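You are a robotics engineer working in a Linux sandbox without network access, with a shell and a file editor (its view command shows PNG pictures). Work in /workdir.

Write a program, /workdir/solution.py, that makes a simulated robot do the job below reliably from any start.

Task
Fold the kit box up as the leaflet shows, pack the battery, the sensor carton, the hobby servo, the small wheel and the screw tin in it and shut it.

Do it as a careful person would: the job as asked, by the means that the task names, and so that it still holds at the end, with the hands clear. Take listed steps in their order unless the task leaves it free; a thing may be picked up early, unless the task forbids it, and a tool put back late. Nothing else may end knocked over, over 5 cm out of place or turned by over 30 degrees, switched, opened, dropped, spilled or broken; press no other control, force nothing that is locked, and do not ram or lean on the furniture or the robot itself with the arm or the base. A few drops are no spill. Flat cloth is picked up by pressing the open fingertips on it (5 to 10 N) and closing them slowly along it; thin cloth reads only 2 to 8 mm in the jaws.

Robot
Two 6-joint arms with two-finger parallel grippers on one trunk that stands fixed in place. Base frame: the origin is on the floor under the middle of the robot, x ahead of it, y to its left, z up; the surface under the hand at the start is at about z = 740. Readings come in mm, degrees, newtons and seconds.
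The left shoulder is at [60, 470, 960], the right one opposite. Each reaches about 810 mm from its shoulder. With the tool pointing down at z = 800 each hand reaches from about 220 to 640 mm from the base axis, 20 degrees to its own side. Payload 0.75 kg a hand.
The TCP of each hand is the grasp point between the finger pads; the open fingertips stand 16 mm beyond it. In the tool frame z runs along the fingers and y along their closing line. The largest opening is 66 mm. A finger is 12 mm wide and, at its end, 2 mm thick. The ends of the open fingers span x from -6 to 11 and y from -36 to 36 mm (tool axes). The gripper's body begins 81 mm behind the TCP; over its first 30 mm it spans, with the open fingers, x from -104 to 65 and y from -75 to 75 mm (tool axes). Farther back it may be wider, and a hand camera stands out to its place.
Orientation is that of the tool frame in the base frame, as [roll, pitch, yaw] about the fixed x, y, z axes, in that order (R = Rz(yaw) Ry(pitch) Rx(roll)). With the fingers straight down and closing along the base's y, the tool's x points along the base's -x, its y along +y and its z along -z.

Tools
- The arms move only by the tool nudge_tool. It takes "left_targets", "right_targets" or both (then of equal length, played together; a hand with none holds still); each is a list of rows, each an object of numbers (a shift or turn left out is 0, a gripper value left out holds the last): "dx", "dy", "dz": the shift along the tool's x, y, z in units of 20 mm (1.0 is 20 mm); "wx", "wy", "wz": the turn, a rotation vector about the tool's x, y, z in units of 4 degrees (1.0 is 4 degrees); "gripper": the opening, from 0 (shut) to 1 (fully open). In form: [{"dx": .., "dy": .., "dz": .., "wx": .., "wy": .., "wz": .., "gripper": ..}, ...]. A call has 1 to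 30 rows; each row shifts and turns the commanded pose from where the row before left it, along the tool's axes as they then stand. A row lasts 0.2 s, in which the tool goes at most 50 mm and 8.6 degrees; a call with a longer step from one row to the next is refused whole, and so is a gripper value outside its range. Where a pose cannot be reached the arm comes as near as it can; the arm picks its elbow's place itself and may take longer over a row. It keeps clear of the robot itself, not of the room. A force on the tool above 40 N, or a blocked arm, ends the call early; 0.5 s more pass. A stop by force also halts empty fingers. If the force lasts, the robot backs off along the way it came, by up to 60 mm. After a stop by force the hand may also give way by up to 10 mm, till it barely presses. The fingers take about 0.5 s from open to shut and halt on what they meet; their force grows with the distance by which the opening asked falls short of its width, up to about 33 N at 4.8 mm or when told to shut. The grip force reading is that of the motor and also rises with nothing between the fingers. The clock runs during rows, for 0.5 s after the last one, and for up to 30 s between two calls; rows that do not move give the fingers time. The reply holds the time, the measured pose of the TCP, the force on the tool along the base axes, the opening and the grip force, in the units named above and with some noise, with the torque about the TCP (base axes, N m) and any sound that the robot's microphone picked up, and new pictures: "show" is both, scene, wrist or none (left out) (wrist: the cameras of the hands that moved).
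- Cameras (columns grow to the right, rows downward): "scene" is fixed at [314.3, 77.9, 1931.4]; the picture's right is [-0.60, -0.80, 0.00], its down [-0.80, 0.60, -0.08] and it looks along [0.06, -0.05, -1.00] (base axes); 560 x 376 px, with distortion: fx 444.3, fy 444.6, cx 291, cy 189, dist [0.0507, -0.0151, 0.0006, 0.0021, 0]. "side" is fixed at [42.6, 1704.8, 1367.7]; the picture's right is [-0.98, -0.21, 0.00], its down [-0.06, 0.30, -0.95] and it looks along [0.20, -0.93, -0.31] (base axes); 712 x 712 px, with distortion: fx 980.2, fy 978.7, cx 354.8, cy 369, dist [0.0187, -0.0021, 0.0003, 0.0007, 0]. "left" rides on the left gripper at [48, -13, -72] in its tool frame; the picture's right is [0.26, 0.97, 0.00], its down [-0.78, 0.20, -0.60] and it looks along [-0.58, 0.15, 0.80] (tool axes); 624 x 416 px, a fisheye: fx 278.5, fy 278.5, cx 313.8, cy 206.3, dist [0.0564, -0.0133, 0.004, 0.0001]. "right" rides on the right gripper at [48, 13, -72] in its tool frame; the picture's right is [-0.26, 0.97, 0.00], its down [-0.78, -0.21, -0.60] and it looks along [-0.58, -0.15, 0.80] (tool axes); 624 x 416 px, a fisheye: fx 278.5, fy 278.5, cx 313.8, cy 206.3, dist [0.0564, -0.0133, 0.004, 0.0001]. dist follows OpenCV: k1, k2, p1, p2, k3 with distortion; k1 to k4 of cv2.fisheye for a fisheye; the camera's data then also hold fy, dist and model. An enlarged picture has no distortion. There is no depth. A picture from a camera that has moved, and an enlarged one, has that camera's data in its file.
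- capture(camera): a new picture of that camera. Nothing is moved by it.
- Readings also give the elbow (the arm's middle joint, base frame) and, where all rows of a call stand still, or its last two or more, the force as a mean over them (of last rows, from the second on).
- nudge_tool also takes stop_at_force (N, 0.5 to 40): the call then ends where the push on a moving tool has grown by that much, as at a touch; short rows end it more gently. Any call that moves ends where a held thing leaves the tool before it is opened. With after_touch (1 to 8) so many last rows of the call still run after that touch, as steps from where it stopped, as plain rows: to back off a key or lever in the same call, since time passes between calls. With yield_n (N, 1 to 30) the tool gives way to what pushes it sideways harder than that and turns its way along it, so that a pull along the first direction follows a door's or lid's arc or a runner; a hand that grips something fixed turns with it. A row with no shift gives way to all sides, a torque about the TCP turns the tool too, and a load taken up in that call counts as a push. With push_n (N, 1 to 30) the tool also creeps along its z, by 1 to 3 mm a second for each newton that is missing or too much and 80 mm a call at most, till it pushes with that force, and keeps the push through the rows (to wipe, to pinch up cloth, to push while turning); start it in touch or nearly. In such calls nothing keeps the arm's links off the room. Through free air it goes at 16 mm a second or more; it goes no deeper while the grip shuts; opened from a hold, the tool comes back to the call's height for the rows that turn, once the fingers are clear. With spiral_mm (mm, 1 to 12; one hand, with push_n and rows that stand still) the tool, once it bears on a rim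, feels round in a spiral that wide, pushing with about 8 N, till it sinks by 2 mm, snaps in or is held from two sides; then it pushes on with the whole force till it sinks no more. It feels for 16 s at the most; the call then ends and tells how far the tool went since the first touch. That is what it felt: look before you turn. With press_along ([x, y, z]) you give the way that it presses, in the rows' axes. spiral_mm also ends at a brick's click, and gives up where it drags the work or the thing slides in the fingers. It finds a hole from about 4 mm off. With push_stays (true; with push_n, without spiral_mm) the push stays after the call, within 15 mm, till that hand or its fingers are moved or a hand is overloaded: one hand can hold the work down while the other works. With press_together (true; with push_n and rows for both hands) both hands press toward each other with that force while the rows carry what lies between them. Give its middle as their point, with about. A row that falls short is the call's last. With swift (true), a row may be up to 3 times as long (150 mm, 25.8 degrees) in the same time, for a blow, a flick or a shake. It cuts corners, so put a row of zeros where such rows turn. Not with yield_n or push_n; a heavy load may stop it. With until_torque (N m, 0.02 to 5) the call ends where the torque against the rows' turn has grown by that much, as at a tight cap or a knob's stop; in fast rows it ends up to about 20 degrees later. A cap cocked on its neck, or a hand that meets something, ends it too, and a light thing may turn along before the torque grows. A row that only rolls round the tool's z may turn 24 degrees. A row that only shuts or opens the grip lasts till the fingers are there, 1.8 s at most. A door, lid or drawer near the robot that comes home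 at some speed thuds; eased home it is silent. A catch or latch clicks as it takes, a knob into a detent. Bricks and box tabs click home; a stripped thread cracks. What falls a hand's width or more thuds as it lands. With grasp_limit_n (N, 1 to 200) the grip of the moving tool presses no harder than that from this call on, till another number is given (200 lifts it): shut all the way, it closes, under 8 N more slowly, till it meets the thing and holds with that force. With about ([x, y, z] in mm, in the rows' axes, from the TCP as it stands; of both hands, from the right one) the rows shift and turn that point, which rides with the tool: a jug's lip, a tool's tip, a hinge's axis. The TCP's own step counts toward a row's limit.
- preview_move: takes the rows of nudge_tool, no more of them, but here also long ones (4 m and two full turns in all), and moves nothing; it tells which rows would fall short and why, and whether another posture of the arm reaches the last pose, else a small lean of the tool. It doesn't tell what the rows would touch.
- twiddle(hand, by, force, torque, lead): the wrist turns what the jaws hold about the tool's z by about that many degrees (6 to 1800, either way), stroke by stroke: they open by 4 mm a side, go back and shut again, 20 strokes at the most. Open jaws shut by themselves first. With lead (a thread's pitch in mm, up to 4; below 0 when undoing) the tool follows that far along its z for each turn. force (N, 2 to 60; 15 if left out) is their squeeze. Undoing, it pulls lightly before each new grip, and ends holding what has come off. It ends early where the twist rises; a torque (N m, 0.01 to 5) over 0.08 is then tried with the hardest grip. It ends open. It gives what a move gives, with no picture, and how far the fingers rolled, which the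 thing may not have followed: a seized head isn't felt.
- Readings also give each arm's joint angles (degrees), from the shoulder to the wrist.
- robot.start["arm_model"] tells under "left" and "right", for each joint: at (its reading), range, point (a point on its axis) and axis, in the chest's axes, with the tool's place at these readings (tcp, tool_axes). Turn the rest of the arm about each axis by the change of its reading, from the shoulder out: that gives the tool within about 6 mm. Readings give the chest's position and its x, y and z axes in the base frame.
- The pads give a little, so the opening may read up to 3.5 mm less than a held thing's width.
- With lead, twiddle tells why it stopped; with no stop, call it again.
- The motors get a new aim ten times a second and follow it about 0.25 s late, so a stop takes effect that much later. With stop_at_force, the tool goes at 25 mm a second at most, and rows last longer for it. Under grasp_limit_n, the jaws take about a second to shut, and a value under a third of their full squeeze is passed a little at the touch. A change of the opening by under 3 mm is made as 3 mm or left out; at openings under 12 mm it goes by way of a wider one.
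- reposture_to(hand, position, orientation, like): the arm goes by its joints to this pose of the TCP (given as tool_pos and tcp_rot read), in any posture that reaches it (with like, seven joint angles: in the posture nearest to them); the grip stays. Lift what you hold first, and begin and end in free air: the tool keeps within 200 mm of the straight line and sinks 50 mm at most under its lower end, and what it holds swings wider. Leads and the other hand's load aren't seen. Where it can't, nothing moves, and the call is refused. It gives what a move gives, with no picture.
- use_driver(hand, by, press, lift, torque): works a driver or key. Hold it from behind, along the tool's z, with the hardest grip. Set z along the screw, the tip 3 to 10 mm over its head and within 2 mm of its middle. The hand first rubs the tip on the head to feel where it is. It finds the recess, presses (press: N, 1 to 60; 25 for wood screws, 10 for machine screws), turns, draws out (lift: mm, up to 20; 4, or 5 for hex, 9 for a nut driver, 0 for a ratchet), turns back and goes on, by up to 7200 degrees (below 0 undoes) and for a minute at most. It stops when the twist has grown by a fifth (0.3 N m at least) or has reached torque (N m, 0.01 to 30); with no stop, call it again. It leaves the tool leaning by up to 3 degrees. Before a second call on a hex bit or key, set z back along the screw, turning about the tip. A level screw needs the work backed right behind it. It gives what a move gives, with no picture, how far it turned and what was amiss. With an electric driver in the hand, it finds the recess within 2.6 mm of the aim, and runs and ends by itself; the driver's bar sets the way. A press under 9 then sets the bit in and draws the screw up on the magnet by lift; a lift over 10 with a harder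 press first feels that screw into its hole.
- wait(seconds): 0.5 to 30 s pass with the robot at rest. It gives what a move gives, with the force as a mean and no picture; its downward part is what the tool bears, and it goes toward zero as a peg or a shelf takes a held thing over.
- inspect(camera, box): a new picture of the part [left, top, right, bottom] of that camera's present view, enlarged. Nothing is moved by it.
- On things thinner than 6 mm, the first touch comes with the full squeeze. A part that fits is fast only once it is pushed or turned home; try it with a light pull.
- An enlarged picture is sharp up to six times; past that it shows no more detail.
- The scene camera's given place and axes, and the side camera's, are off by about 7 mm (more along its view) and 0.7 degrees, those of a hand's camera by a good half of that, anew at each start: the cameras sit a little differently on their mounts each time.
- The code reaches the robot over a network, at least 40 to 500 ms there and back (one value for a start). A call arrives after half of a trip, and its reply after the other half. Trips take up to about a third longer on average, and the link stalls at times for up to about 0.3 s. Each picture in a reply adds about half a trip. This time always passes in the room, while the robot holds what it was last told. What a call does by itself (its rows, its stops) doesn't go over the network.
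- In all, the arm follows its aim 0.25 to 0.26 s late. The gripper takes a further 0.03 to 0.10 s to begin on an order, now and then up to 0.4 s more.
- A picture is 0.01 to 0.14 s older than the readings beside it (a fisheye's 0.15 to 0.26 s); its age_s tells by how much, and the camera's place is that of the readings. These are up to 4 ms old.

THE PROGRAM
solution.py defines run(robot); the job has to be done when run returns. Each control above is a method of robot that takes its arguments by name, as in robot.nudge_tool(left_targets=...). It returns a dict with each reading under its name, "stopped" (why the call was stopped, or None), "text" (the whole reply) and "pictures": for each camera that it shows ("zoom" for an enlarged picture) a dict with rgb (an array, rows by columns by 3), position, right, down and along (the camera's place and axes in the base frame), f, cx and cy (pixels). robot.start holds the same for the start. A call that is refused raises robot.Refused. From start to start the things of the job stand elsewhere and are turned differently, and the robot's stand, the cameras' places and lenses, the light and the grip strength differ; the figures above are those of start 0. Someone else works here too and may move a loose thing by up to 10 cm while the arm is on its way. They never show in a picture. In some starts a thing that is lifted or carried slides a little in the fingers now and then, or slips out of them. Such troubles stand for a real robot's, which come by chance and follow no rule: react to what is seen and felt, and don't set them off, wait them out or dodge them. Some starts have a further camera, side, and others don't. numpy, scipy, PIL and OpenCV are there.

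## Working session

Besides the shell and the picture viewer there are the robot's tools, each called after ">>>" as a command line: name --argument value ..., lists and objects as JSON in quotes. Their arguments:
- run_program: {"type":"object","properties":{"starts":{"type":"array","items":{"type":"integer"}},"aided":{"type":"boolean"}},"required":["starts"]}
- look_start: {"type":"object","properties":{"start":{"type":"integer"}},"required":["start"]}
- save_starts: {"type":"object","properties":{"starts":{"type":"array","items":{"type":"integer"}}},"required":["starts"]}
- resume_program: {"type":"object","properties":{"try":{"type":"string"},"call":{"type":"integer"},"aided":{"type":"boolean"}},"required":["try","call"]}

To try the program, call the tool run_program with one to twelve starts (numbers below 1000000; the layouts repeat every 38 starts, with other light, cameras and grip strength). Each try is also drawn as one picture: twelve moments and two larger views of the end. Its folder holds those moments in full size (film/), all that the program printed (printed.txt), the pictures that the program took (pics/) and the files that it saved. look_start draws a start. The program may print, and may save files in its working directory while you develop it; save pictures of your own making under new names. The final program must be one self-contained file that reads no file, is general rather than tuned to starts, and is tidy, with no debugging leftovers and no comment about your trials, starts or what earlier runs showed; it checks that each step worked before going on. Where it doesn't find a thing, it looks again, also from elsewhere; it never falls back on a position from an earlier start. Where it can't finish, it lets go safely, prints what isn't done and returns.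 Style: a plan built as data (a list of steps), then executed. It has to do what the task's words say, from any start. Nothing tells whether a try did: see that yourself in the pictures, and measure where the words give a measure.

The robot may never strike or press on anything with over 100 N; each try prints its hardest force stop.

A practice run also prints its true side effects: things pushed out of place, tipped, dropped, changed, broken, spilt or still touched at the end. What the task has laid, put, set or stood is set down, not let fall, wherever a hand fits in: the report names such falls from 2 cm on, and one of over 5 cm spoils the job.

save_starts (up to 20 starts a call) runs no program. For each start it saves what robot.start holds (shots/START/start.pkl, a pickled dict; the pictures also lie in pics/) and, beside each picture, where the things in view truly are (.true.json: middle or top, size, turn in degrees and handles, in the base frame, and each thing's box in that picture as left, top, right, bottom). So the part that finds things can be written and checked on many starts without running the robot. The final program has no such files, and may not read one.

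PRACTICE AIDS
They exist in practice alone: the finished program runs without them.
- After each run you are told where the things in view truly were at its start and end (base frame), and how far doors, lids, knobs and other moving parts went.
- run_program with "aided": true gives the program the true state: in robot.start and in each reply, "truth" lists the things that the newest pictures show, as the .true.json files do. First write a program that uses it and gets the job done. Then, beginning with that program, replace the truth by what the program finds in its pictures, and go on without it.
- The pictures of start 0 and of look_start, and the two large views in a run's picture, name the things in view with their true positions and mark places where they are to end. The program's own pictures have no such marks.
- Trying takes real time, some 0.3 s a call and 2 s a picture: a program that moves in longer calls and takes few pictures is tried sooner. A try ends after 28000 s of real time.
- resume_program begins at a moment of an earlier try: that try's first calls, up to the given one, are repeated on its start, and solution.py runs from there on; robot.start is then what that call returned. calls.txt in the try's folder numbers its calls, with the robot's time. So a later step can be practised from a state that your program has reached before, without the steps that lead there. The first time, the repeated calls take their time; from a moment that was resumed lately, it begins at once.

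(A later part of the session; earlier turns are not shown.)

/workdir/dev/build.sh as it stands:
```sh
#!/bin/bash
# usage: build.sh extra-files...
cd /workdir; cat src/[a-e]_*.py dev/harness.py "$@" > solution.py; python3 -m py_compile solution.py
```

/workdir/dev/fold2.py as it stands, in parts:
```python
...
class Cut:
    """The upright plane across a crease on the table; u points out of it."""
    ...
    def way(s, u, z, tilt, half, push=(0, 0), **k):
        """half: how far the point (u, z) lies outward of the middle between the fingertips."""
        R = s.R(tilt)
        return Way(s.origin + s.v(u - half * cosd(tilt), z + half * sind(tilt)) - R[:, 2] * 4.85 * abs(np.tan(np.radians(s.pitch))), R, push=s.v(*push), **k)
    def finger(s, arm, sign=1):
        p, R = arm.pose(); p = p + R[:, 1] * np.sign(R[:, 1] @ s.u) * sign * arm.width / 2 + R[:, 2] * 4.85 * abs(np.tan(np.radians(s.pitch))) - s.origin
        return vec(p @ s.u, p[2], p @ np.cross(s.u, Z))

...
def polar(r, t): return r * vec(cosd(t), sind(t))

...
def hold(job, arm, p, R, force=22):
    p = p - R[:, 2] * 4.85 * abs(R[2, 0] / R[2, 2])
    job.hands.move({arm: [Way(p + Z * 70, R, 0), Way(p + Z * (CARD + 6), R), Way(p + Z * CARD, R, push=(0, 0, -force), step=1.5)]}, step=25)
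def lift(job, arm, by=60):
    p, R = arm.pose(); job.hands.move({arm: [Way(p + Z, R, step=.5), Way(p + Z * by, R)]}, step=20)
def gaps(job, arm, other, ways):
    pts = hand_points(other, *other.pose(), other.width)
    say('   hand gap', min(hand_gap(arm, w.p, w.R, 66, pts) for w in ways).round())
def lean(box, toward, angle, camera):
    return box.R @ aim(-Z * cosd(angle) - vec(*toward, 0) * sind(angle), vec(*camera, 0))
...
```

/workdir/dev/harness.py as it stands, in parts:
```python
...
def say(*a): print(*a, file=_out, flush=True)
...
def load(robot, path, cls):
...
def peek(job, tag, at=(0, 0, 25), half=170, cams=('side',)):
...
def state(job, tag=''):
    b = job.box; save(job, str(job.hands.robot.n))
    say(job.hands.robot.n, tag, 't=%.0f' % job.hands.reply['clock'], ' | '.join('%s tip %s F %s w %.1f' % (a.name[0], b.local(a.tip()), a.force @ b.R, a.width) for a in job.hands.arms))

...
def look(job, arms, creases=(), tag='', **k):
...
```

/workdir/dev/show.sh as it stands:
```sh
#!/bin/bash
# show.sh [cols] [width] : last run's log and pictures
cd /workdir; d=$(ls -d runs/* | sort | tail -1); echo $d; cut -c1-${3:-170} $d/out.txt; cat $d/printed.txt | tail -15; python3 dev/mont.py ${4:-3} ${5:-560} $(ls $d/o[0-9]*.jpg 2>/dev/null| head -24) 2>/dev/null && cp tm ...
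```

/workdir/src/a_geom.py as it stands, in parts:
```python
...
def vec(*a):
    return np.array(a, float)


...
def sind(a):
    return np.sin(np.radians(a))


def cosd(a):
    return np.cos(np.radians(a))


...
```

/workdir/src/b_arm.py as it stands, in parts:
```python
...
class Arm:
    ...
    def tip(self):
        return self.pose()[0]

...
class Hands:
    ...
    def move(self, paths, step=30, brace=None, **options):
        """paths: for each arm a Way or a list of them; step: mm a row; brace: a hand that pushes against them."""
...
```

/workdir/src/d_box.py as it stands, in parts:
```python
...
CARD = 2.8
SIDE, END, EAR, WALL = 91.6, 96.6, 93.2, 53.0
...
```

```bash
cd /workdir; cat src/c_cam.py src/d_box.py src/e_track.py; cat dev/util.py dev/mont.py dev/e14.py
```

```text
# ---------------------------------------------------------------- pictures

class View:
    """One picture with its lens and its place; p and R may be replaced by better values."""

    def __init__(self, pic):
        self.p = np.array(pic['position'], float)
        self.R = nearest_rotation(np.column_stack([pic['right'], pic['down'], pic['along']]))
        self.f, self.c = vec(pic['f'], pic.get('fy', pic['f'])), vec(pic['cx'], pic['cy'])
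        self.model, self.k = pic.get('model'), pic.get('dist')
        self.rgb = cv2.GaussianBlur(pic['rgb'].astype(np.float32), (0, 0), .7)
        self.size = vec(*pic['rgb'].shape[1::-1])
        red, blue = self.rgb[..., 0], self.rgb[..., 2]
        self.red, self.blueness = red.copy(), (blue - red) / (blue + red + 20)
        dark = (self.rgb.max(2) < .3 * np.percentile(red, 97)) & (blue < 1.25 * red + 4)
        dark = cv2.morphologyEx(dark.astype(np.float32), cv2.MORPH_OPEN, np.ones((9, 9)))
        self.hidden = cv2.dilate(dark, np.ones((11, 11)))
        self.arm = None

    def lens(self, Q):
        """Pixels of points given in the camera's axes."""
        k = self.k
        if self.model == 'fisheye':
            r = np.hypot(Q[..., 0], Q[..., 1]) + 1e-9
            t = np.arctan2(r, Q[..., 2])
            m = Q[..., :2] * (t * np.polyval([k[3], k[2], k[1], k[0], 1], t * t) / r)[..., None]
        else:
            m = Q[..., :2] / np.maximum(Q[..., 2:], 1e-6)
            if self.model:
                x, y = m[..., 0], m[..., 1]
                r2 = np.minimum(x * x + y * y, 2)
                g = np.polyval([k[4], k[1], k[0], 1], r2)
                m = np.stack([x * g + 2 * k[2] * x * y + k[3] * (r2 + 2 * x * x),
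                              y * g + 2 * k[3] * x * y + k[2] * (r2 + 2 * y * y)], -1)
        return m * self.f + self.c

    def project(self, P):
        return self.lens((P - self.p) @ self.R)

    def rays(self, uv):
        uv = np.array(uv, float).reshape(-1, 2)
        m = (uv - self.c) / self.f
        if self.model == 'fisheye':
            d, k = np.linalg.norm(m, axis=1) + 1e-9, self.k
            t = d
            for _ in range(8):
                t = d / np.polyval([k[3], k[2], k[1], k[0], 1], t * t)
            return np.c_[m * (np.sin(t) / d)[:, None], np.cos(t)] @ self.R.T
        Q = np.c_[m, np.ones(len(m))]
        for _ in range(6):
            Q[:, :2] += (uv - self.lens(Q)) / self.f
        return unit(Q) @ self.R.T

    def on_level(self, uv, z):
        d = self.rays(uv)
        return self.p + d * ((z - self.p[2]) / np.minimum(d[:, 2], -1e-3))[:, None]

    def inside(self, uv, rim=3):
        return np.all((uv > rim) & (uv < self.size - 1 - rim), axis=-1)

    def sample(self, image, uv):
        flat = uv.reshape(len(uv), -1, 2).astype(np.float32)
        out = cv2.remap(image, flat[..., 0], flat[..., 1], cv2.INTER_LINEAR, borderValue=0)
        return out.reshape(uv.shape[:-1] + image.shape[2:])

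    def ride_on(self, arm):
        """Notes the arm's state and the camera's given place in the tool's axes."""
        tcp, R = arm.reading
        self.arm, self.q, self.width = arm, arm.q.copy(), arm.width
        self.seat = R.T @ (self.p - tcp) - TIP, R.T @ self.R
        self.place()
        return self

    def in_tool(self, mount):
        D = rot(mount[3:])
        return D @ self.seat[0] + mount[:3], D @ self.seat[1]

    def place(self):
        (p, R), (cp, cR) = self.arm.fk(self.q), self.in_tool(self.arm.mount)
        self.p, self.R = p + R @ cp, R @ cR

    def across(self, P, along, outward):
        """Pixels of edge points and the picture's direction across the edge, pointing outward."""
        u = self.project(P)
        t = self.project(P + along * .5) - u
        n = unit(np.c_[t[:, 1], -t[:, 0]])
        return u, n * np.sign(((self.project(P + outward * .5) - u) * n).sum(1))[:, None]


def card_edges(view, u, n, reach):
    """Looks across each edge point for the step from white card to blue table."""
    s = np.arange(-reach - 4, reach + 4.1, .5)
    uv = u[:, None] + s[None, :, None] * n[:, None]
    red, blue = view.sample(view.red, uv), view.sample(view.blueness, uv)
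    i, k = np.arange(8, len(s) - 8), np.arange(len(u))
    before, step, after = (red[:, i - 2 + d] - red[:, i + 2 + d] for d in (-1, 0, 1))
    good = ((np.maximum(blue[:, i + 5], blue[:, i + 8]) > blue[:, i - 6] + .1) & (red[:, i - 6] > 50)
            & (step > .12 * red[:, i - 6]) & (step >= before) & (step >= after))
    score = np.where(good, np.log(np.maximum(step, 1)) - np.abs(s[i]) / reach, -9)
    j = score.argmax(1)
    a, b, c = before[k, j], step[k, j], after[k, j]
    off = s[i[j]] + .25 * (c - a) / np.maximum(2 * b - a - c, 1e-3)
    return (score[k, j] > -9) & view.inside(u), u + off[:, None] * n


def finger_lines(width):
    """Points, directions and inner points of the fingers' silhouette near their tips (from TIP)."""
    P, T, inner = [], [], []
    for s in (1, -1):
        near, far, back = (vec(x, s * (width / 2 + e), 16.88) for x, e in ((8.2, .12), (-1.54, .12), (8.2, 2.55)))
        for a, b, parts in ((near, far, np.linspace(.2, .8, 5)),
                            (far, far + 40 * vec(-.35, s * .09, -1), np.linspace(.08, 1, 10)),
                            (back, back + 30 * vec(.21, s * .42, -1), np.linspace(.1, 1, 10))):
            for t in parts:
                P.append(a + t * (b - a))
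                T.append(unit(b - a))
                inner.append(vec(0, s * (width / 2 + 3), 0))
    return np.array(P) - TIP, np.array(T), np.array(inner) - TIP


def fit_mount(views):
    """How a hand's camera sits on its mount, from the outline of the open fingers."""
    def pixels(view, mount, P):
        p, R = view.in_tool(mount)
        return view.lens((P - p) @ R)

    mount = np.zeros(6)
    for reach in (25, 25, 15, 8, 4, 3):
        found = []
        for view in views:
            P, T, inner = finger_lines(view.width)
            u = pixels(view, mount, P)
            t = pixels(view, mount, P + T) - u
            n = unit(np.c_[t[:, 1], -t[:, 0]])
            n *= np.sign(((u - pixels(view, mount, inner)) * n).sum(1))[:, None]
            s = np.arange(-reach - 3, reach + 3.1, .5)
            light = view.sample(view.rgb, u[:, None] + s[None, :, None] * n[:, None]).max(2)
            i, k, root = np.arange(6, len(s) - 6), np.arange(len(u)), np.sqrt(light)
            step = np.where(light[:, i - 5] < 90, root[:, i + 2] - root[:, i - 2], 0)
            j = step.argmax(1)
            slope = np.stack([light[k, i[j] + d + 1] - light[k, i[j] + d - 1] for d in range(-4, 5)], 1).clip(0)
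            off = s[i[j]] + .5 * (slope @ np.arange(-4, 5)) / (slope.sum(1) + 1e-6)
            good = step[k, j] > 1.5
            found.append((view, P[good], (u + off[:, None] * n)[good], n[good]))

        def misses(m):
            edge = [((pixels(v, m, P) - u) * n).sum(1) / max(.4, reach / 6) for v, P, u, n in found]
            return np.r_[np.concatenate(edge) / np.sqrt(len(views)), m[:3] / 6, m[3:] / .4]

        mount = least_squares(misses, mount, loss='soft_l1', f_scale=.5).x
    return mount


# ---------------------------------------------------------------- the kit box
# Box axes: origin on the table under the floor's middle, y toward the lid, z up.

CARD = 2.8
SIDE, END, EAR, WALL = 91.6, 96.6, 93.2, 53.0
ROLL, LID_END, WING = 156.3, 332.4, 87.0


def mirrored(half):
    return np.array(list(half) + [(-x, y) for x, y in half[::-1]], float)


def make_panels():
    """name: (parent, point on the crease, direction away from it, outline when flat)."""
    panels = {
        'floor': (None, None, None, mirrored([(SIDE, -END), (SIDE, END)])),
        'front': ('floor', (0, -END), (0, -1), mirrored([(92.3, -END - WALL), (92.3, -101.7), (90.8, -END)])),
        'top': ('front', (0, -END - WALL), (0, -1), mirrored([(87.9, -ROLL), (88.3, -END - WALL)])),
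        'inner': ('top', (0, -ROLL), (0, -1), mirrored(
            [(33, -206.4), (35.7, -209.4), (65.7, -209.4), (68.5, -206.4), (84.9, -206.4), (87.9, -ROLL)])),
        'back': ('floor', (0, END), (0, 1), mirrored([(90.8, END), (90.8, END + WALL)])),
        'lid': ('back', (0, END + WALL), (0, 1), mirrored([(WING, END + WALL), (WING, LID_END)])),
        'flap': ('lid', (0, LID_END), (0, 1), mirrored([(81.6, LID_END), (69.7, 375.8)]))}
    ear = np.array([(94.5, EAR), (141.6, EAR), (141.6, 132), (131.5, 152.4), (94.5, 152.4)])
    wall = np.array([(SIDE, -EAR), (143.3, -EAR), (143.3, EAR), (SIDE, EAR)])
    wing = np.array([(WING, 155.8), (95, 157.6), (103, 162.8), (113, 173.4), (122.3, 187.5), (131, 204.8),
                     (131.4, 307.4), (WING, 325)])
    for s in (1, -1):
        panels['side', s] = 'floor', (s * SIDE, 0), (s, 0), (wall * (s, 1))[::s]
        panels['front ear', s] = ('side', s), (0, -EAR), (0, -1), (ear * (s, -1))[::-s]
        panels['back ear', s] = ('side', s), (0, EAR), (0, 1), (ear * (s, 1))[::s]
        panels['wing', s] = 'lid', (s * WING, 0), (s, 0), (wing * (s, 1))[::s]
    return panels


PANELS = make_panels()
SLOTS = [np.array([(x - 18.5, -92), (x - 18.5, -87.2), (x + 18.5, -87.2), (x + 18.5, -92)]) for x in (50.1, -50.1)]


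def in_outline(outline, xy):
    """Which of the points lie inside a polygon."""
    a, b = outline[:, None], np.roll(outline, -1, 0)[:, None]
    spans = (a[..., 1] > xy[:, 1]) != (b[..., 1] > xy[:, 1])
    at = a[..., 0] + (xy[:, 1] - a[..., 1]) * (b[..., 0] - a[..., 0]) / (b[..., 1] - a[..., 1] + 1e-9)
    return (spans & (xy[:, 0] < at)).sum(0) % 2 == 1


def edge_points(outline, step=5.0):
    """Points along an outline with their outward directions."""
    P, N = [], []
    for a, b in zip(outline, np.roll(outline, -1, 0)):
        length = np.linalg.norm(b - a)
        if length > 9:
            t = (b - a) / length
            for s in np.linspace(3, length - 3, max(1, int(length / step))):
                P.append(a + s * t)
                N.append((t[1], -t[0]))
    return np.array(P), np.array(N)


def blank_rim():
    """Points on the upper rim of the flat blank where the table shows beside it."""
    P, N = map(np.vstack, zip(*[edge_points(o) for o in [p[3] for p in PANELS.values()] + SLOTS]))
    free = ~np.any([in_outline(p[3], P + 4 * N) for p in PANELS.values()], 0)
    free |= np.any([in_outline(o, P + N) for o in SLOTS], 0)
    return np.c_[P, np.full(len(P), CARD)][free], np.c_[N, np.zeros(len(N))][free]


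RIM, RIM_OUT = blank_rim()


class Box:
    """Where the box lies and how far each crease is folded."""

    def __init__(self, x, y, yaw):
        self.at = vec(x, y, yaw)
        self.fold = {name: 0.0 for name in PANELS}

    @property
    def R(self):
        return rot(Z * self.at[2])

    @property
    def origin(self):
        return vec(self.at[0], self.at[1], TABLE)

    def point(self, *p):
        return np.asarray(p[0] if len(p) == 1 else p, float) @ self.R.T + self.origin

    def local(self, P):
        return (P - self.origin) @ self.R

    def frames(self, fold=None):
        """For each panel the turn and shift from its flat place to its folded one, in box axes."""
        fold, out = {**self.fold, **(fold or {})}, {}
        for name, (parent, crease, away, _) in PANELS.items():
            if parent is None:
                out[name] = np.eye(3), np.zeros(3)
                continue
            R, t = out[parent]
            D, pivot = rot(vec(away[1], -away[0], 0) * fold[name]), vec(*crease, CARD / 2)
            out[name] = R @ D, R @ (pivot - D @ pivot) + t
        return out


def find_blank(view, cell=4.0):
    """The flat blank in a picture from above, by matching its shape with what is not table."""
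    xs, ys = np.arange(-150, 1000, cell), np.arange(-700, 700, cell)
    grid = np.stack(np.broadcast_arrays(xs[:, None], ys[None], TABLE + CARD), -1)
    uv = view.project(grid)
    rgb, blue = view.sample(view.rgb, uv), view.sample(view.blueness, uv)
    on_top = (grid[..., 0] > 230) & (grid[..., 0] < 700) & (np.abs(grid[..., 1]) < 550) & (rgb.max(2) > 25)
    split = np.mean(np.percentile(blue[on_top], [12, 75]))
    table = (blue > split) & (rgb[..., 2] > rgb[..., 1])
    near = cv2.blur(rgb[..., 2] * table, (61, 61)) / (cv2.blur(table.astype(np.float32), (61, 61)) + 1e-3)
    white = ~table & (rgb.min(2) > .6 * rgb.max(2)) & (rgb.max(2) > near)
    shown = (white.astype(np.float32) - table).astype(np.float32)
    half, best = int(330 / cell), (-np.inf,)
    for yaw in np.arange(0, 360, 2.):
        R, shape = rot(Z * yaw)[:2, :2], np.zeros((2 * half + 1,) * 2, np.uint8)
        for panel in PANELS.values():
            corners = ((panel[3] - (0, 83)) @ R.T / cell + half)[:, ::-1]
            cv2.fillPoly(shape, [np.round(corners * 16).astype(np.int32)], 1, shift=4)
        ring = cv2.dilate(shape, np.ones((9, 9), np.uint8)) - shape
        core = cv2.erode(shape, np.ones((9, 9), np.uint8))
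        pattern = shape - .8 * core - ring.astype(np.float32)
        score = cv2.matchTemplate(shown, pattern.astype(np.float32), cv2.TM_CCORR) / np.abs(pattern).sum()
        i, j = np.unravel_index(score.argmax(), score.shape)
        if score[i, j] > best[0]:
            best = score[i, j], vec(xs[i + half], ys[j + half]) - R @ (0, 83), yaw
    return Box(*best[1], best[2]), best[0]


class Sight:
    """A camera's place in box axes as found from edge points, and how sure it is."""

    def __init__(self, view, box, P, u, n):
        self.view, self.count = view, len(P)
        self.p, self.R = box.local(view.p), box.R.T @ view.R

        def edge(x):
            return ((view.lens((P - self.p - x[:3]) @ (rot(x[3:]) @ self.R)) - u) * n).sum(1)

        J = np.column_stack([edge(e * .01) - edge(e * 0) for e in np.eye(6)]) / .01
        doubt = np.linalg.inv(J.T @ J + 1e-3 * np.eye(6)) + np.diag([.7 ** 2] * 3 + [.2 ** 2] * 3)
        self.weights = np.linalg.cholesky(np.linalg.inv(doubt)).T

    def miss(self, box):
        self.view.place()
        return np.r_[box.local(self.view.p) - self.p, rotvec(box.R.T @ self.view.R @ self.R.T)]


def fit_view(view, box, reaches, spread):
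    """Moves a view until the flat blank's rim lies on the picture's; returns the edge points found."""
    P, N = box.point(RIM), RIM_OUT @ box.R.T
    p0, R0, x = view.p, view.R, np.zeros(6)
    pivot = p0 if view.arm is None else view.arm.fk(view.q)[0]

    def put(x):
        view.p, view.R = pivot + rot(x[3:]) @ (p0 - pivot) + x[:3], rot(x[3:]) @ R0

    def misses(x):
        put(x)
        edge = ((view.project(P[good]) - u[good]) * n[good]).sum(1)
        return np.r_[edge / max(.4, reach / 5), x[:3] / spread[0], x[3:] / spread[1]]

    for reach in reaches:
        guess, n = view.across(P, np.cross(N, Z), N)
        good, u = card_edges(view, guess, n, reach)
        x = least_squares(misses, x, loss='cauchy', x_scale=[1, 1, 1, .3, .3, .3]).x
        put(x)
    good &= np.abs(((view.project(P) - u) * n).sum(1)) < .8
    return Sight(view, box, RIM[good], u[good], n[good])


def calibrate(box, sights):
    """Fits the arms' joint offsets and the blank's place to what the hands' cameras saw of it."""
    arms = list({sight.view.arm: None for sight in sights})
    at0, mounts = box.at.copy(), [arm.mount.copy() for arm in arms]
    spread = np.r_[[1.2, 1.2, 1.2, 2.5, 2.5, 2.5], [.1, .25, .5, .5], [1.5] * 3, [.7] * 3, [.3] * 3]

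    def misses(x):
        box.at = at0 + x[:3]
        for arm, mount, y in zip(arms, mounts, x[3:].reshape(-1, 19)):
            arm.offset, arm.droop, arm.shift, arm.mount = y[:6], np.r_[0, y[6:10], 0], y[10:13], mount + y[13:]
        return np.concatenate([x / np.r_[30, 30, 2, np.tile(spread, len(arms))]]
                              + [sight.weights @ sight.miss(box) for sight in sights])

    fit = least_squares(misses, np.zeros(3 + 19 * len(arms)), loss='soft_l1', f_scale=2, max_nfev=15)
    return np.sqrt(np.mean(misses(fit.x)[len(fit.x):] ** 2))


def panel_rims():
    """Points along every panel's outline, flat: panel's number, place, outward direction, whether it is a cut."""
    index, P, N = [], [], []
    for i, (name, panel) in enumerate(PANELS.items()):
        for outline in [panel[3]] + (SLOTS if name == 'floor' else []):
            p, n = edge_points(outline)
            index, P, N = index + [i] * len(p), P + list(p), N + list(n)
    P, N = np.array(P), np.array(N)
    cut = ~np.any([in_outline(p[3], P + .5 * N) for p in PANELS.values()], 0)
    cut |= np.any([in_outline(o, P + .5 * N) for o in SLOTS], 0)
    return np.array(index), np.c_[P, np.full(len(P), CARD / 2)], np.c_[N, np.zeros(len(N))], cut


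RIM_PANEL, RIM_AT, RIM_AWAY, RIM_CUT = panel_rims()


def placed(box):
    """Turn and shift of every panel in the base frame."""
    R, t = map(np.array, zip(*box.frames().values()))
    return box.R @ R, box.point(t)


def first_hit(frames, eye, rays):
    """How far each ray goes before it meets card."""
    best = np.full(len(rays), np.inf)
    for R, t, panel in zip(*frames, PANELS.values()):
        o, d = (eye - t) @ R, rays @ R
        with np.errstate(divide='ignore', invalid='ignore'):
            far = np.nan_to_num((CARD / 2 - o[2]) / d[:, 2], posinf=-1, neginf=-1)
        hit = (far > 0) & in_outline(panel[3], o[:2] + d[:, :2] * far[:, None])
        best = np.where(hit, np.minimum(best, far), best)
    return best


def visible_rims(view, box):
    """The rim points that should show as an edge of a white face: numbers, flat places, pixels, normals."""
    frames = placed(box)
    R, t = frames[0][RIM_PANEL], frames[1][RIM_PANEL]
    mid, away, normal = np.einsum('nij,nj->ni', R, RIM_AT) + t, np.einsum('nij,nj->ni', R, RIM_AWAY), R[:, :, 2]
    facing = (unit(view.p - mid) * normal).sum(1)
    flat = RIM_AT + np.sign(facing)[:, None] * Z * CARD / 2
    P = np.einsum('nij,nj->ni', R, flat) + t
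    u, n = view.across(P, np.cross(away, normal), away)
    keep = np.flatnonzero(view.inside(u) & (np.abs(facing) > .12) & (unit(P - view.p) @ view.R[:, 2] > .2))
    P, u, n = P[keep], u[keep], n[keep]
    far = np.linalg.norm(P - view.p, axis=1)
    cut_face = ((view.project(2 * mid[keep] - P) - u) * n).sum(1) * RIM_CUT[keep]
    clear = first_hit(frames, view.p, view.rays(u - 3 * n)) > far - 3 - 2 / np.abs(facing[keep]) - far * .015
    table = np.isinf(first_hit(frames, view.p, view.rays(u + (2 + cut_face.clip(0))[:, None] * n)))
    good = clear & (table | (cut_face > 1.2)) & (view.sample(view.hidden, u) < .5)
    return keep[good], flat[keep][good], u[good], n[good]


def white_edges(view, u, n, reach):
    """Looks across each point for the nearest strong fall from white card to anything darker."""
    s = np.arange(-reach - 3, reach + 3.1, .5)
    uv = u[:, None] + s[None, :, None] * n[:, None]
    red, hidden = view.sample(view.red, uv), view.sample(view.hidden, uv)
    i, k = np.arange(6, len(s) - 6), np.arange(len(u))
    before, step, after = (red[:, i - 2 + d] - red[:, i + 2 + d] for d in (-1, 0, 1))
    share = step / (red[:, i - 4] + 15)
    good = (share > .13) & (step >= before) & (step >= after) & (hidden[:, i] < .5) & view.inside(uv[:, i])
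    score = np.where(good, np.log(share.clip(.01, .3)) - np.abs(s[i]) / reach, -9)
    j = score.argmax(1)
    a, b, c = before[k, j], step[k, j], after[k, j]
    off = s[i[j]] + .25 * (c - a) / np.maximum(2 * b - a - c, 1e-3)
    return score[k, j] > -9, u + off[:, None] * n


def track(box, views, creases=(), reaches=(24, 14, 8, 4, 2.5)):
    """Fits the box's place and these creases' angles to the pictures; returns, by panel, rim points met and sought."""
    at0, fold0, eyes = box.at.copy(), [box.fold[c] for c in creases], [(v.p, v.R) for v in views]
    spread = np.r_[20, 20, 5, np.full(len(creases), 20), np.tile([.5, .5, .5, .2, .2, .2], len(views))]
    x = np.zeros(len(spread))

    def put(x):
        box.at = at0 + x[:3]
        box.fold.update(zip(creases, fold0 + x[3:3 + len(creases)]))
        for view, (p, R), y in zip(views, eyes, x[3 + len(creases):].reshape(-1, 6)):
            view.p, view.R = p + y[:3], rot(y[3:]) @ R

    def edges():
        R, t = placed(box)
        return np.concatenate([((v.project(np.einsum('nij,nj->ni', R[i], flat) + t[i]) - u) * n).sum(1)
                               for v, i, flat, u, n in found])

    def misses(x):
        put(x)
        return np.r_[edges() / max(.7, reach / 5), 3 * x / spread]

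    for reach in reaches:
        found, sought = [], np.zeros(len(PANELS))
        for view in views:
            keep, flat, guess, n = visible_rims(view, box)
            if len(keep):
                good, u = white_edges(view, guess, n, reach)
                found.append((view, RIM_PANEL[keep][good], flat[good], u[good], n[good]))
                sought += np.bincount(RIM_PANEL[keep], minlength=len(PANELS))
        if not found:
            return {name: (0, 0) for name in PANELS}
        x = least_squares(misses, x, loss='cauchy', x_scale=np.minimum(spread, 1), max_nfev=8).x
        put(x)
    met = np.bincount(np.concatenate([f[1] for f in found])[np.abs(edges()) < 1.2], minlength=len(PANELS))
    return dict(zip(PANELS, zip(met, sought)))
import json,numpy as np,cv2,glob,pickle,os
from PIL import Image
np.set_printoptions(precision=1,suppress=True,linewidth=200)
def load(f):
    f=f.replace('.png','')
    p=json.load(open(f+'.json'))
    p={k:(np.array(v,float) if isinstance(v,list) else v) for k,v in p.items()}
    p['rgb']=np.array(Image.open(f+'.png').convert('RGB')); return p
def truth(i):
    T={}
    for f in glob.glob(f'/workdir/shots/{i}/pics/*.true.json'):
        for t in json.load(open(f))['things']: T[t['name']]=t
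    return T
def last(): return sorted(glob.glob('/workdir/runs/*'),key=lambda s:int(os.path.basename(s).split('_')[0]))[-1]
import sys,glob,os
from PIL import Image, ImageDraw
def mont(files,out,cols=3,w=560,labels=None):
    ims=[f if not isinstance(f,str) else Image.open(f).convert('RGB') for f in files]
    ims=[i.resize((w,int(i.height*w/i.width)),Image.LANCZOS) for i in ims]
    h=max(i.height for i in ims); rows=(len(ims)+cols-1)//cols
    W=Image.new('RGB',(w*cols,h*rows))
    d=ImageDraw.Draw(W)
    for j,i in enumerate(ims):
        W.paste(i,(w*(j%cols),h*(j//cols)))
        t=labels[j] if labels else (os.path.basename(files[j]) if isinstance(files[j],str) else str(j))
        d.text((w*(j%cols)+3,h*(j//cols)+2),t,fill=(255,255,0))
    W.save(out)
if __name__=='__main__':
    cols=int(sys.argv[1]); w=int(sys.argv[2]); mont(sys.argv[3:],'/workdir/tmp/a.png',cols,w)
def run(robot):
    job = load(robot, '008_start0/ck_cal.pkl', Job)
    H, box = job.hands, job.box; F, K = H.arms; P = box.point
    H.move({K: Way(P(0, 120, 120), lean(box, (0, 1), 20, (0, 1)), 0), F: Way(P(60, -90, 110), lean(box, (0, -1), 15, (0, -1)))})
    for s in (1, -1):
        name = ('side', s)
        hold(job, K, P(-s * 30, 65, 0), lean(box, (0, 1), 20, (0, 1))); state(job, 'held')
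        def cut(): return Cut(box, (s * SIDE, -60), (s, 0), (0, -1), 15 if s > 0 else 20)
        H.move({F: cut().way(50, 70, 0, 33, dwell=1)}, show='wrist'); look(job, [F], [('side', 1)] if s < 0 else [], 'pre')
        for _ in range(2):
            pinch(job, F, cut(), 51.7, box.fold[name], 26); box.fold[name] = 10; look(job, [F], [name], 'p1')
            if box.fold[name] > 5: break
        ways, back = flap_ways(cut(), 51.7, 186, box.fold[name], 140); gaps(job, F, K, ways + back)
        H.move({F: ways}, brace=K); state(job, 'most'); say(cut().finger(F), F.goal[0] - F.tip())
        H.move({F: back}, brace=K); box.fold[name] = 72
        H.move({F: Way(P(0, -110, 120), cut().R(0), dwell=1)}, show='wrist'); look(job, [F, K], [name], 'rel'); peek(job, 'rel')
        if s > 0: lift(job, K, 20)
    state(job, 'end')
```

```bash
cd /workdir; ls start0/pics pics; ls runs/027_start0 runs/027_start0/film; cat runs/027_start0/out.txt; python3 -c "
import json
d=json.load(open('shots/0/pics/000_scene.true.json'))
for t in (d if isinstance(d,list) else d.get('things',d)): print(t)
"
```

```text
pics:

start0/pics:
000_left.json
000_left.png
000_right.json
000_right.png
000_scene.json
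000_scene.png
000_side.json
000_side.png
runs/027_start0:
calls.txt
ck_35.pkl
ck_38.pkl
ck_42.pkl
ck_46.pkl
film
film.png
log.jsonl
o037_rel_left.jpg
o041_rel_left.jpg
o045_rel_left.jpg
out.txt
p039_ear_side.jpg
p043_ear_side.jpg
p046_end_side.jpg
pics
printed.txt
solution.py
v037.pkl
v041.pkl
v045.pkl

runs/027_start0/film:
00_52s.png
01_59s.png
02_59s.png
03_65s.png
04_71s.png
05_71s.png
06_81s.png
07_81s.png
08_92s.png
09_103s.png
10_103s.png
11_108s.png
   hand gap 21.0
35 most t=81 l tip [-33.4 -61.3  32.7] F [-8.3  4.9  1.5] w 65.9 | r tip [29.5 67.4  3.6] F [ 2.3  0.3 25.9] w 0.0
[-25.4  29.1  -0.3] [-2.5 -0.7 -2. ]
37 look rel [402.5  49.6 182.3] moved [1.3 0.8 0.4] Rside=64(11/15) Lside=69(22/23) all 128/142 0.1s | Lback_ear=-1 Lfront_ear=-1 Lside=70 Rside=67 box [402.0, 54.0, 741.0] -177.0
   hand gap 49.0
38 ear t=92 l tip [-83.4 -75.5  30.5] F [ 3.9 -4.3  0.4] w 0.0 | r tip [31.3 67.7  3.6] F [-1.2  2.  27.7] w 0.0
[-2.7 -2.  -2.5]
39 ear side Lback_ear=-1 Lfront_ear=143 Lside=63 Rside=67 box [402.0, 54.0, 741.0] -177.0
41 look rel [404.6  50.6 182.4] moved [2.2 1.  0. ] Rside=64(7/12) Lside=62(28/30) Lfront_ear=70(0/0) all 127/144 0.1s | Lback_ear=-1 Lfront_ear=73 Lside=62 Rside=67 box [402.0, 54.0, 741.0] -177.0
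   hand gap 5.0
42 ear t=103 l tip [ 87.2 -72.6  29.2] F [-0.  -3.2  1.3] w 0.0 | r tip [33.5 68.5  3.7] F [ 0.4  2.7 26. ] w 0.0
[ 1.6  0.4 -1.2]
43 ear side Lback_ear=-1 Lside=62 Rfront_ear=145 Rside=61 box [402.0, 54.0, 741.0] -177.0
45 look rel [404.4  50.  182.4] moved [-0.2 -0.6  0.1] Rside=59(10/15) Lside=62(29/30) Rfront_ear=70(0/0) all 142/151 0.1s | Lback_ear=-1 Lfront_ear=73 Lside=62 Rfront_ear=74 Rside=60 box [402.0, 54.0, 741.0] -177.0
46 end side Lback_ear=-1 Lfront_ear=73 Lside=62 Rfront_ear=74 Rside=60 box [402.0, 54.0, 741.0] -177.0
46 end t=107 l tip [   0.5 -112.   131.8] F [ 2.6 -2.3  0.1] w 65.9 | r tip [33.2 67.8  3.6] F [ 0.9  1.  28.3] w 0.0
{'name': 'kit box', 'centre': [410.0, 48.0, 741.0], 'size': [183.0, 193.0, 3.0], 'yaw': 179.0, 'tilt': 0, 'foot_top_z': [740.0, 743.0], 'box': [230, 143, 328, 240]}
{'name': 'battery', 'centre': [540.0, 304.0, 749.0], 'size': [70.0, 37.0, 19.0], 'yaw': 128.0, 'tilt': 0, 'foot_top_z': [740.0, 759.0], 'box': [163, 197, 178, 225]}
{'name': 'kit box inside', 'top': [410.0, 46.0, 743.0], 'size': [156.0, 156.0], 'yaw': 179.0}
{'name': 'sensor carton', 'centre': [483.0, 406.0, 750.0], 'size': [60.0, 44.0, 21.0], 'yaw': -41.0, 'tilt': 0, 'foot_top_z': [740.0, 761.0], 'box': [144, 240, 165, 264]}
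{'name': 'hobby servo', 'centre': [301.0, 436.0, 750.0], 'size': [54.0, 44.0, 20.0], 'yaw': 20.0, 'tilt': 0, 'foot_top_z': [740.0, 760.0], 'box': [175, 302, 190, 321]}
{'name': 'small wheel', 'centre': [341.0, -412.0, 750.0], 'size': [54.0, 54.0, 20.0], 'yaw': 125.0, 'tilt': 0, 'foot_top_z': [740.0, 760.0], 'box': [418, 96, 440, 118]}
{'name': 'screw tin', 'centre': [435.0, -381.0, 750.0], 'size': [48.0, 48.0, 20.0], 'yaw': 57.0, 'tilt': 0, 'foot_top_z': [740.0, 760.0], 'box': [389, 77, 409, 97]}
{'name': 'kit box right back ear', 'centre': [289.0, -72.0, 741.0], 'handles': [[293.0, -95.0, 741.0]], 'moves': 'turns', 'axis': [-1.0, 0.02, 0.0], 'pivot': [289.0, -43.0, 741.0], 'now': 0.0, 'shut_open': [90.0, 0.0], 'box': [328, 187, 354, 213]}
{'name': 'kit box back wall', 'centre': [407.0, -76.0, 741.0], 'moves': 'turns', 'axis': [-1.0, 0.02, 0.0], 'pivot': [408.0, -49.0, 741.0], 'now': -0.0, 'shut_open': [90.0, 0.0], 'box': [288, 131, 344, 197]}
{'name': 'kit box right lid wing', 'centre': [296.0, -194.0, 741.0], 'handles': [[280.0, -206.0, 741.0]], 'moves': 'turns', 'axis': [0.02, 1.0, 0.0], 'pivot': [317.0, -192.0, 741.0], 'now': 0.0, 'shut_open': [90.0, 0.0], 'box': [345, 172, 377, 187]}
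{'name': 'kit box lid', 'centre': [404.0, -194.0, 741.0], 'moves': 'turns', 'axis': [-1.0, 0.02, 0.0], 'pivot': [407.0, -102.0, 741.0], 'now': 0.0, 'shut_open': [90.0, 0.0], 'box': [304, 93, 398, 180]}
{'name': 'kit box right side', 'centre': [292.0, 51.0, 741.0], 'moves': 'turns', 'axis': [0.02, 1.0, 0.0], 'pivot': [319.0, 50.0, 741.0], 'now': 0.0, 'shut_open': [90.0, 0.0], 'box': [270, 198, 339, 256]}
{'name': 'kit box wall top', 'centre': [414.0, 201.0, 741.0], 'moves': 'turns', 'axis': [1.0, -0.02, 0.0], 'pivot': [414.0, 197.0, 741.0], 'now': -0.0, 'shut_open': [90.0, 0.0], 'box': [213, 198, 253, 252]}
{'name': 'kit box front wall', 'centre': [413.0, 171.0, 741.0], 'moves': 'turns', 'axis': [1.0, -0.02, 0.0], 'pivot': [413.0, 144.0, 741.0], 'now': -0.0, 'shut_open': [90.0, 0.0], 'box': [214, 185, 270, 252]}
{'name': 'kit box inner wall', 'centre': [415.0, 230.0, 741.0], 'handles': [[415.0, 248.0, 741.0]], 'moves': 'turns', 'axis': [1.0, -0.02, 0.0], 'pivot': [414.0, 204.0, 741.0], 'now': -0.0, 'shut_open': [90.0, 0.0], 'box': [202, 199, 251, 261]}
{'name': 'kit box right front ear', 'centre': [295.0, 173.0, 741.0], 'handles': [[300.0, 196.0, 741.0]], 'moves': 'turns', 'axis': [1.0, -0.02, 0.0], 'pivot': [294.0, 144.0, 741.0], 'now': -0.0, 'shut_open': [90.0, 0.0], 'box': [253, 240, 282, 265]}
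```

View /workdir/runs/027_start0/film.png

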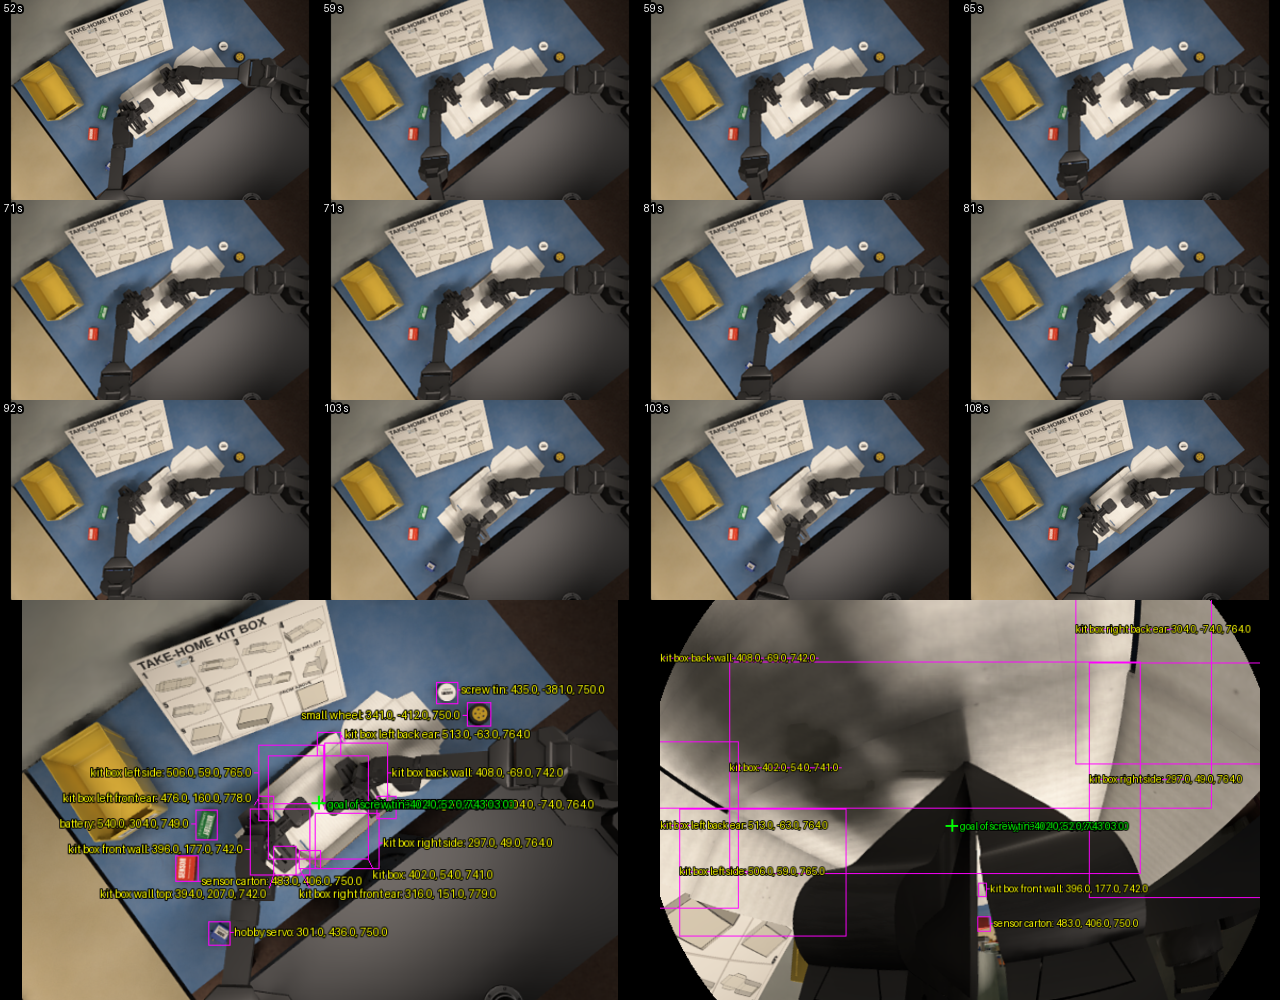

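View /workdir/runs/027_start0/p046_end_side.jpg

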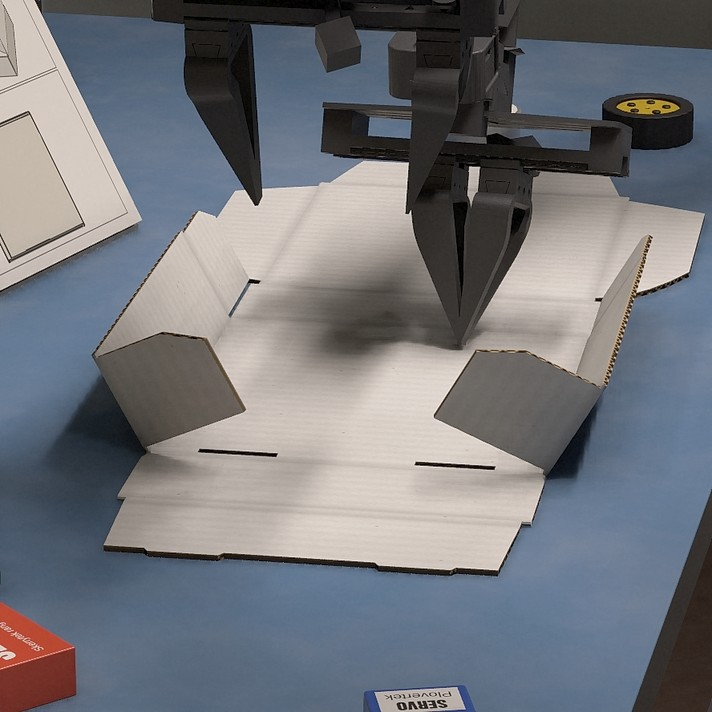

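```bash
cd /workdir; cat > dev/fold3.py <<'EOF'
def chain_point(a, b, r, off=CARD / 2):
    """A point on the inner wall's outer face, r from its crease; a: front wall's angle, b: the two upper creases' sum."""
    return vec(0, CARD / 2) + polar(WALL, a) + polar(6.7, a + b / 2) + polar(r, a + b) + polar(off, a + b - 90)

def front_up(job, arm, brace, cut, most=100, bend=60, tilt=4, side=6.):
    H = job.hands; L = 109.8
    def at(u, z, push=(0, 0), tilt=tilt, **k): return cut.way(u, z, tilt, 15, push, **k)
    H.move({arm: [at(L + 6, 60, grip=30), at(L + 6, 15), at(L + 6, 4, step=6), at(L + 6, 0, (0, -7), step=2)]}, step=25); say('  land', cut.finger(arm), arm.force)
    arm.nudge = arm.nudge - Z * cut.finger(arm)[1]
    ways = [at(L, 0, (-side, -2.5), step=1.5, dwell=1), at(L, 1, (-side, .6), step=.5), at(L - .2, 5, (-side, 1.5), step=2)]
    for t in (10, 20, 30, 40, 50, 60):
        h = np.interp(t, (30, 60), (1.4, 12))
        H_ = np.interp(t, (20, 50), (side, 3))
        ways.append(at(*(polar(L, t) + (0, 1.4 - h)), (-H_, (2 - H_ * sind(t)) / cosd(t) - 2 * (t > 30)), step=5 if t < 15 else 10))
    H.move({arm: ways}, brace=brace); say('  up', cut.finger(arm), arm.force); peek(job, 'up', (0, -130, 40), 130)
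    ways = []
    for a, b in ((70, 10), (85, 15), (most, 25), (most, bend)):
        r = 50 - 14 * (a + b > 90)
        q = chain_point(a, b, r) - (0, 14 * (a + b <= 90))
        ways.append(at(*q, polar(230 / (r + 6 + 53 * cosd(b)), a + b + 90), step=10))
    gaps(job, arm, brace, ways)
    H.move({arm: ways}, brace=brace); say('  over', cut.finger(arm), arm.force, ways[-1].p - arm.tip()); peek(job, 'over', (0, -100, 40), 130)
    H.move({arm: [at(10, 85), at(50, 85), at(80, 80), at(80, 130)]}, step=14, brace=brace)
EOF
cat > dev/e18.py <<'EOF'
def run(robot):
    job = load(robot, '027_start0/ck_46.pkl', Job)
    H, box = job.hands, job.box; F, K = H.arms; P = box.point
    lift(job, K, 15); hold(job, K, P(0, 68, 0), lean(box, (0, 1), 20, (0, 1)))
    def cut(): return Cut(box, (0, -END), (0, -1), (1, 0), 0)
    H.move({F: cut().way(110, 100, 0, 33, grip=66, dwell=1)}, show='wrist'); look(job, [F], [('side', 1), ('side', -1), ('front ear', 1), ('front ear', -1)], 'pre'); state(job, 'pre')
    front_up(job, F, K, cut())
    box.fold.update(front=48, top=15, inner=12)
    H.move({F: cut().way(90, 130, 0, 33, grip=66, dwell=1)}, show='wrist'); look(job, [F], ['front', 'top', 'inner'], 'rel')
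    peek(job, 'end', (0, -100, 40), 130); state(job, 'end')
EOF
dev/build.sh dev/job0.py dev/fold2.py dev/fold3.py dev/e18.py
```

```text
(no output)
```

>>> resume_program --try "027_start0" --call 46 --aided true

```text
start 0: the program ran to its end; ended at 132 s after 11 calls; force stops 0; side effects: kit box is still touched; picture: runs/028_start0/film.png
truly, at the start (base frame, mm): kit box middle [410.0, 48.0, 741.0], turned 179.0 degrees; battery middle [540.0, 304.0, 749.0], turned 128.0 degrees; kit box inside top [410.0, 46.0, 743.0], turned 179.0 degrees; sensor carton middle [483.0, 406.0, 750.0], turned -41.0 degrees; hobby servo middle [301.0, 436.0, 750.0], turned 20.0 degrees; small wheel middle [341.0, -412.0, 750.0], turned 125.0 degrees; screw tin middle [435.0, -381.0, 750.0], turned 57.0 degrees; kit box right back ear middle [289.0, -72.0, 741.0], turned to 0.0 degrees (shut 90.0, open 0.0); kit box back wall middle [407.0, -76.0, 741.0], turned to -0.0 degrees (shut 90.0, open 0.0); kit box right lid wing middle [296.0, -194.0, 741.0], turned to 0.0 degrees (shut 90.0, open 0.0); kit box lid middle [404.0, -194.0, 741.0], turned to 0.0 degrees (shut 90.0, open 0.0); kit box right side middle [292.0, 51.0, 741.0], turned to 0.0 degrees (shut 90.0, open 0.0); kit box wall top middle [414.0, 201.0, 741.0], turned to -0.0 degrees (shut 90.0, open 0.0); kit box front wall middle [413.0, 171.0, 741.0], turned to -0.0 degrees (shut 90.0, open 0.0); kit box inner wall middle [415.0, 230.0, 741.0], turned to -0.0 degrees (shut 90.0, open 0.0); kit box right front ear middle [295.0, 173.0, 741.0], turned to -0.0 degrees (shut 90.0, open 0.0)
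truly, at the end (base frame, mm): kit box middle [402.0, 54.0, 741.0], turned -177.0 degrees; battery middle [540.0, 304.0, 749.0], turned 128.0 degrees; kit box inside top [402.0, 52.0, 743.0], turned -177.0 degrees; sensor carton middle [483.0, 406.0, 750.0], turned -41.0 degrees; hobby servo middle [301.0, 436.0, 750.0], turned 20.0 degrees; small wheel middle [341.0, -412.0, 750.0], turned 125.0 degrees; screw tin middle [435.0, -381.0, 750.0], turned 57.0 degrees; kit box back wall middle [408.0, -69.0, 742.0], turned to 0.3 degrees (shut 90.0, open 0.0); kit box left back ear middle [513.0, -63.0, 764.0], turned to -1.3 degrees (shut 90.0, open 0.0); kit box right back ear middle [304.0, -74.0, 764.0], turned to -0.4 degrees (shut 90.0, open 0.0); kit box left side middle [506.0, 59.0, 765.0], turned to 61.8 degrees (shut 90.0, open 0.0); kit box right side middle [297.0, 49.0, 764.0], turned to 59.6 degrees (shut 90.0, open 0.0); kit box left front ear middle [476.0, 160.0, 778.0], turned to 73.0 degrees (shut 90.0, open 0.0); kit box wall top middle [394.0, 207.0, 742.0], turned to 0.4 degrees (shut 90.0, open 0.0); kit box right front ear middle [316.0, 151.0, 779.0], turned to 74.1 degrees (shut 90.0, open 0.0); kit box inner wall middle [393.0, 236.0, 742.0], turned to 0.5 degrees (shut 90.0, open 0.0)
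truly, parts that move: kit box right back ear turns from 90 (shut) to 0 (open) degrees: 0 at the start, -0.4 to 0 on the way, -0.4 at the end; kit box back wall turns from 90 (shut) to 0 (open) degrees: -0 at the start, -0 to 0.3 on the way, 0.3 at the end; kit box right lid wing turns from 90 (shut) to 0 (open) degrees: 0 at the start, 0 to 0 on the way, 0 at the end; kit box lid turns from 90 (shut) to 0 (open) degrees: 0 at the start, -0.2 to 0 on the way, -0.2 at the end; kit box right side turns from 90 (shut) to 0 (open) degrees: 0 at the start, 0 to 66.9 on the way, 59.6 at the end; kit box wall top turns from 90 (shut) to 0 (open) degrees: -0 at the start, -0 to 0.4 on the way, 0.4 at the end; kit box front wall turns from 90 (shut) to 0 (open) degrees: -0 at the start, -0 to 0.1 on the way, 0.1 at the end; kit box inner wall turns from 90 (shut) to 0 (open) degrees: -0 at the start, -0 to 0.5 on the way, 0.5 at the end
```

```bash
cd /workdir; dev/show.sh 3 480 260 2 700
```

```text
runs/028_start0
49 look pre [401.4  50.  182.4] moved [-3.  -0.  -0.1] Rside=59(0/0) Lside=54(1/1) Rfront_ear=75(1/2) Lfront_ear=70(0/0) all 69/70 0.2s | Lback_ear=-1 Lfront_ear=73 Lside=62 Rside=60 box [402.0, 54.0, 741.0] -177.0
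49 pre t=115 l tip [  -1.1 -175.    99.7] F [ 0.2 -0.   0.9] w 65.9 | r tip [-2.9 70.2  3.5] F [ 1.7  2.  28.1] w 0.0
  land [115.5   1.2  -2.3] [ 1.1 -0.5  8.5]
  up [51.2 84.2 -4.6] [-2.7  3.4  0.7]
52 up side Lback_ear=-1 Lfront_ear=73 Lside=62 Rfront_ear=74 box [402.0, 54.0, 741.0] -177.0
   hand gap 0.0
  over [-46.9  76.3   0.6] [-4.3  7.   6.7] [-0.5 -0.  -3.9]
54 over side Lback_ear=-1 Lfront_ear=73 Lside=62 Rfront_ear=74 Rside=60 box [402.0, 54.0, 741.0] -177.0
56 look rel [401.2  43.5 183.2] moved [-0.1 -6.5  0.8] front=48(0/6) top=15(0/0) inner=12(0/36) all 43/91 0.2s | Lback_ear=-1 Lfront_ear=73 Lside=62 Rfront_ear=74 Rside=60 box [402.0, 54.0, 741.0] -177.0
57 end side Lback_ear=-1 Lfront_ear=73 Lside=62 Rfront_ear=74 Rside=60 box [402.0, 54.0, 741.0] -177.0
57 end t=132 l tip [  -2.7 -161.1  132. ] F [ 2.3 -2.3 -0.1] w 65.9 | r tip [-2.5 63.7  3.5] F [ 0.5  2.4 26.4] w 0.0
```

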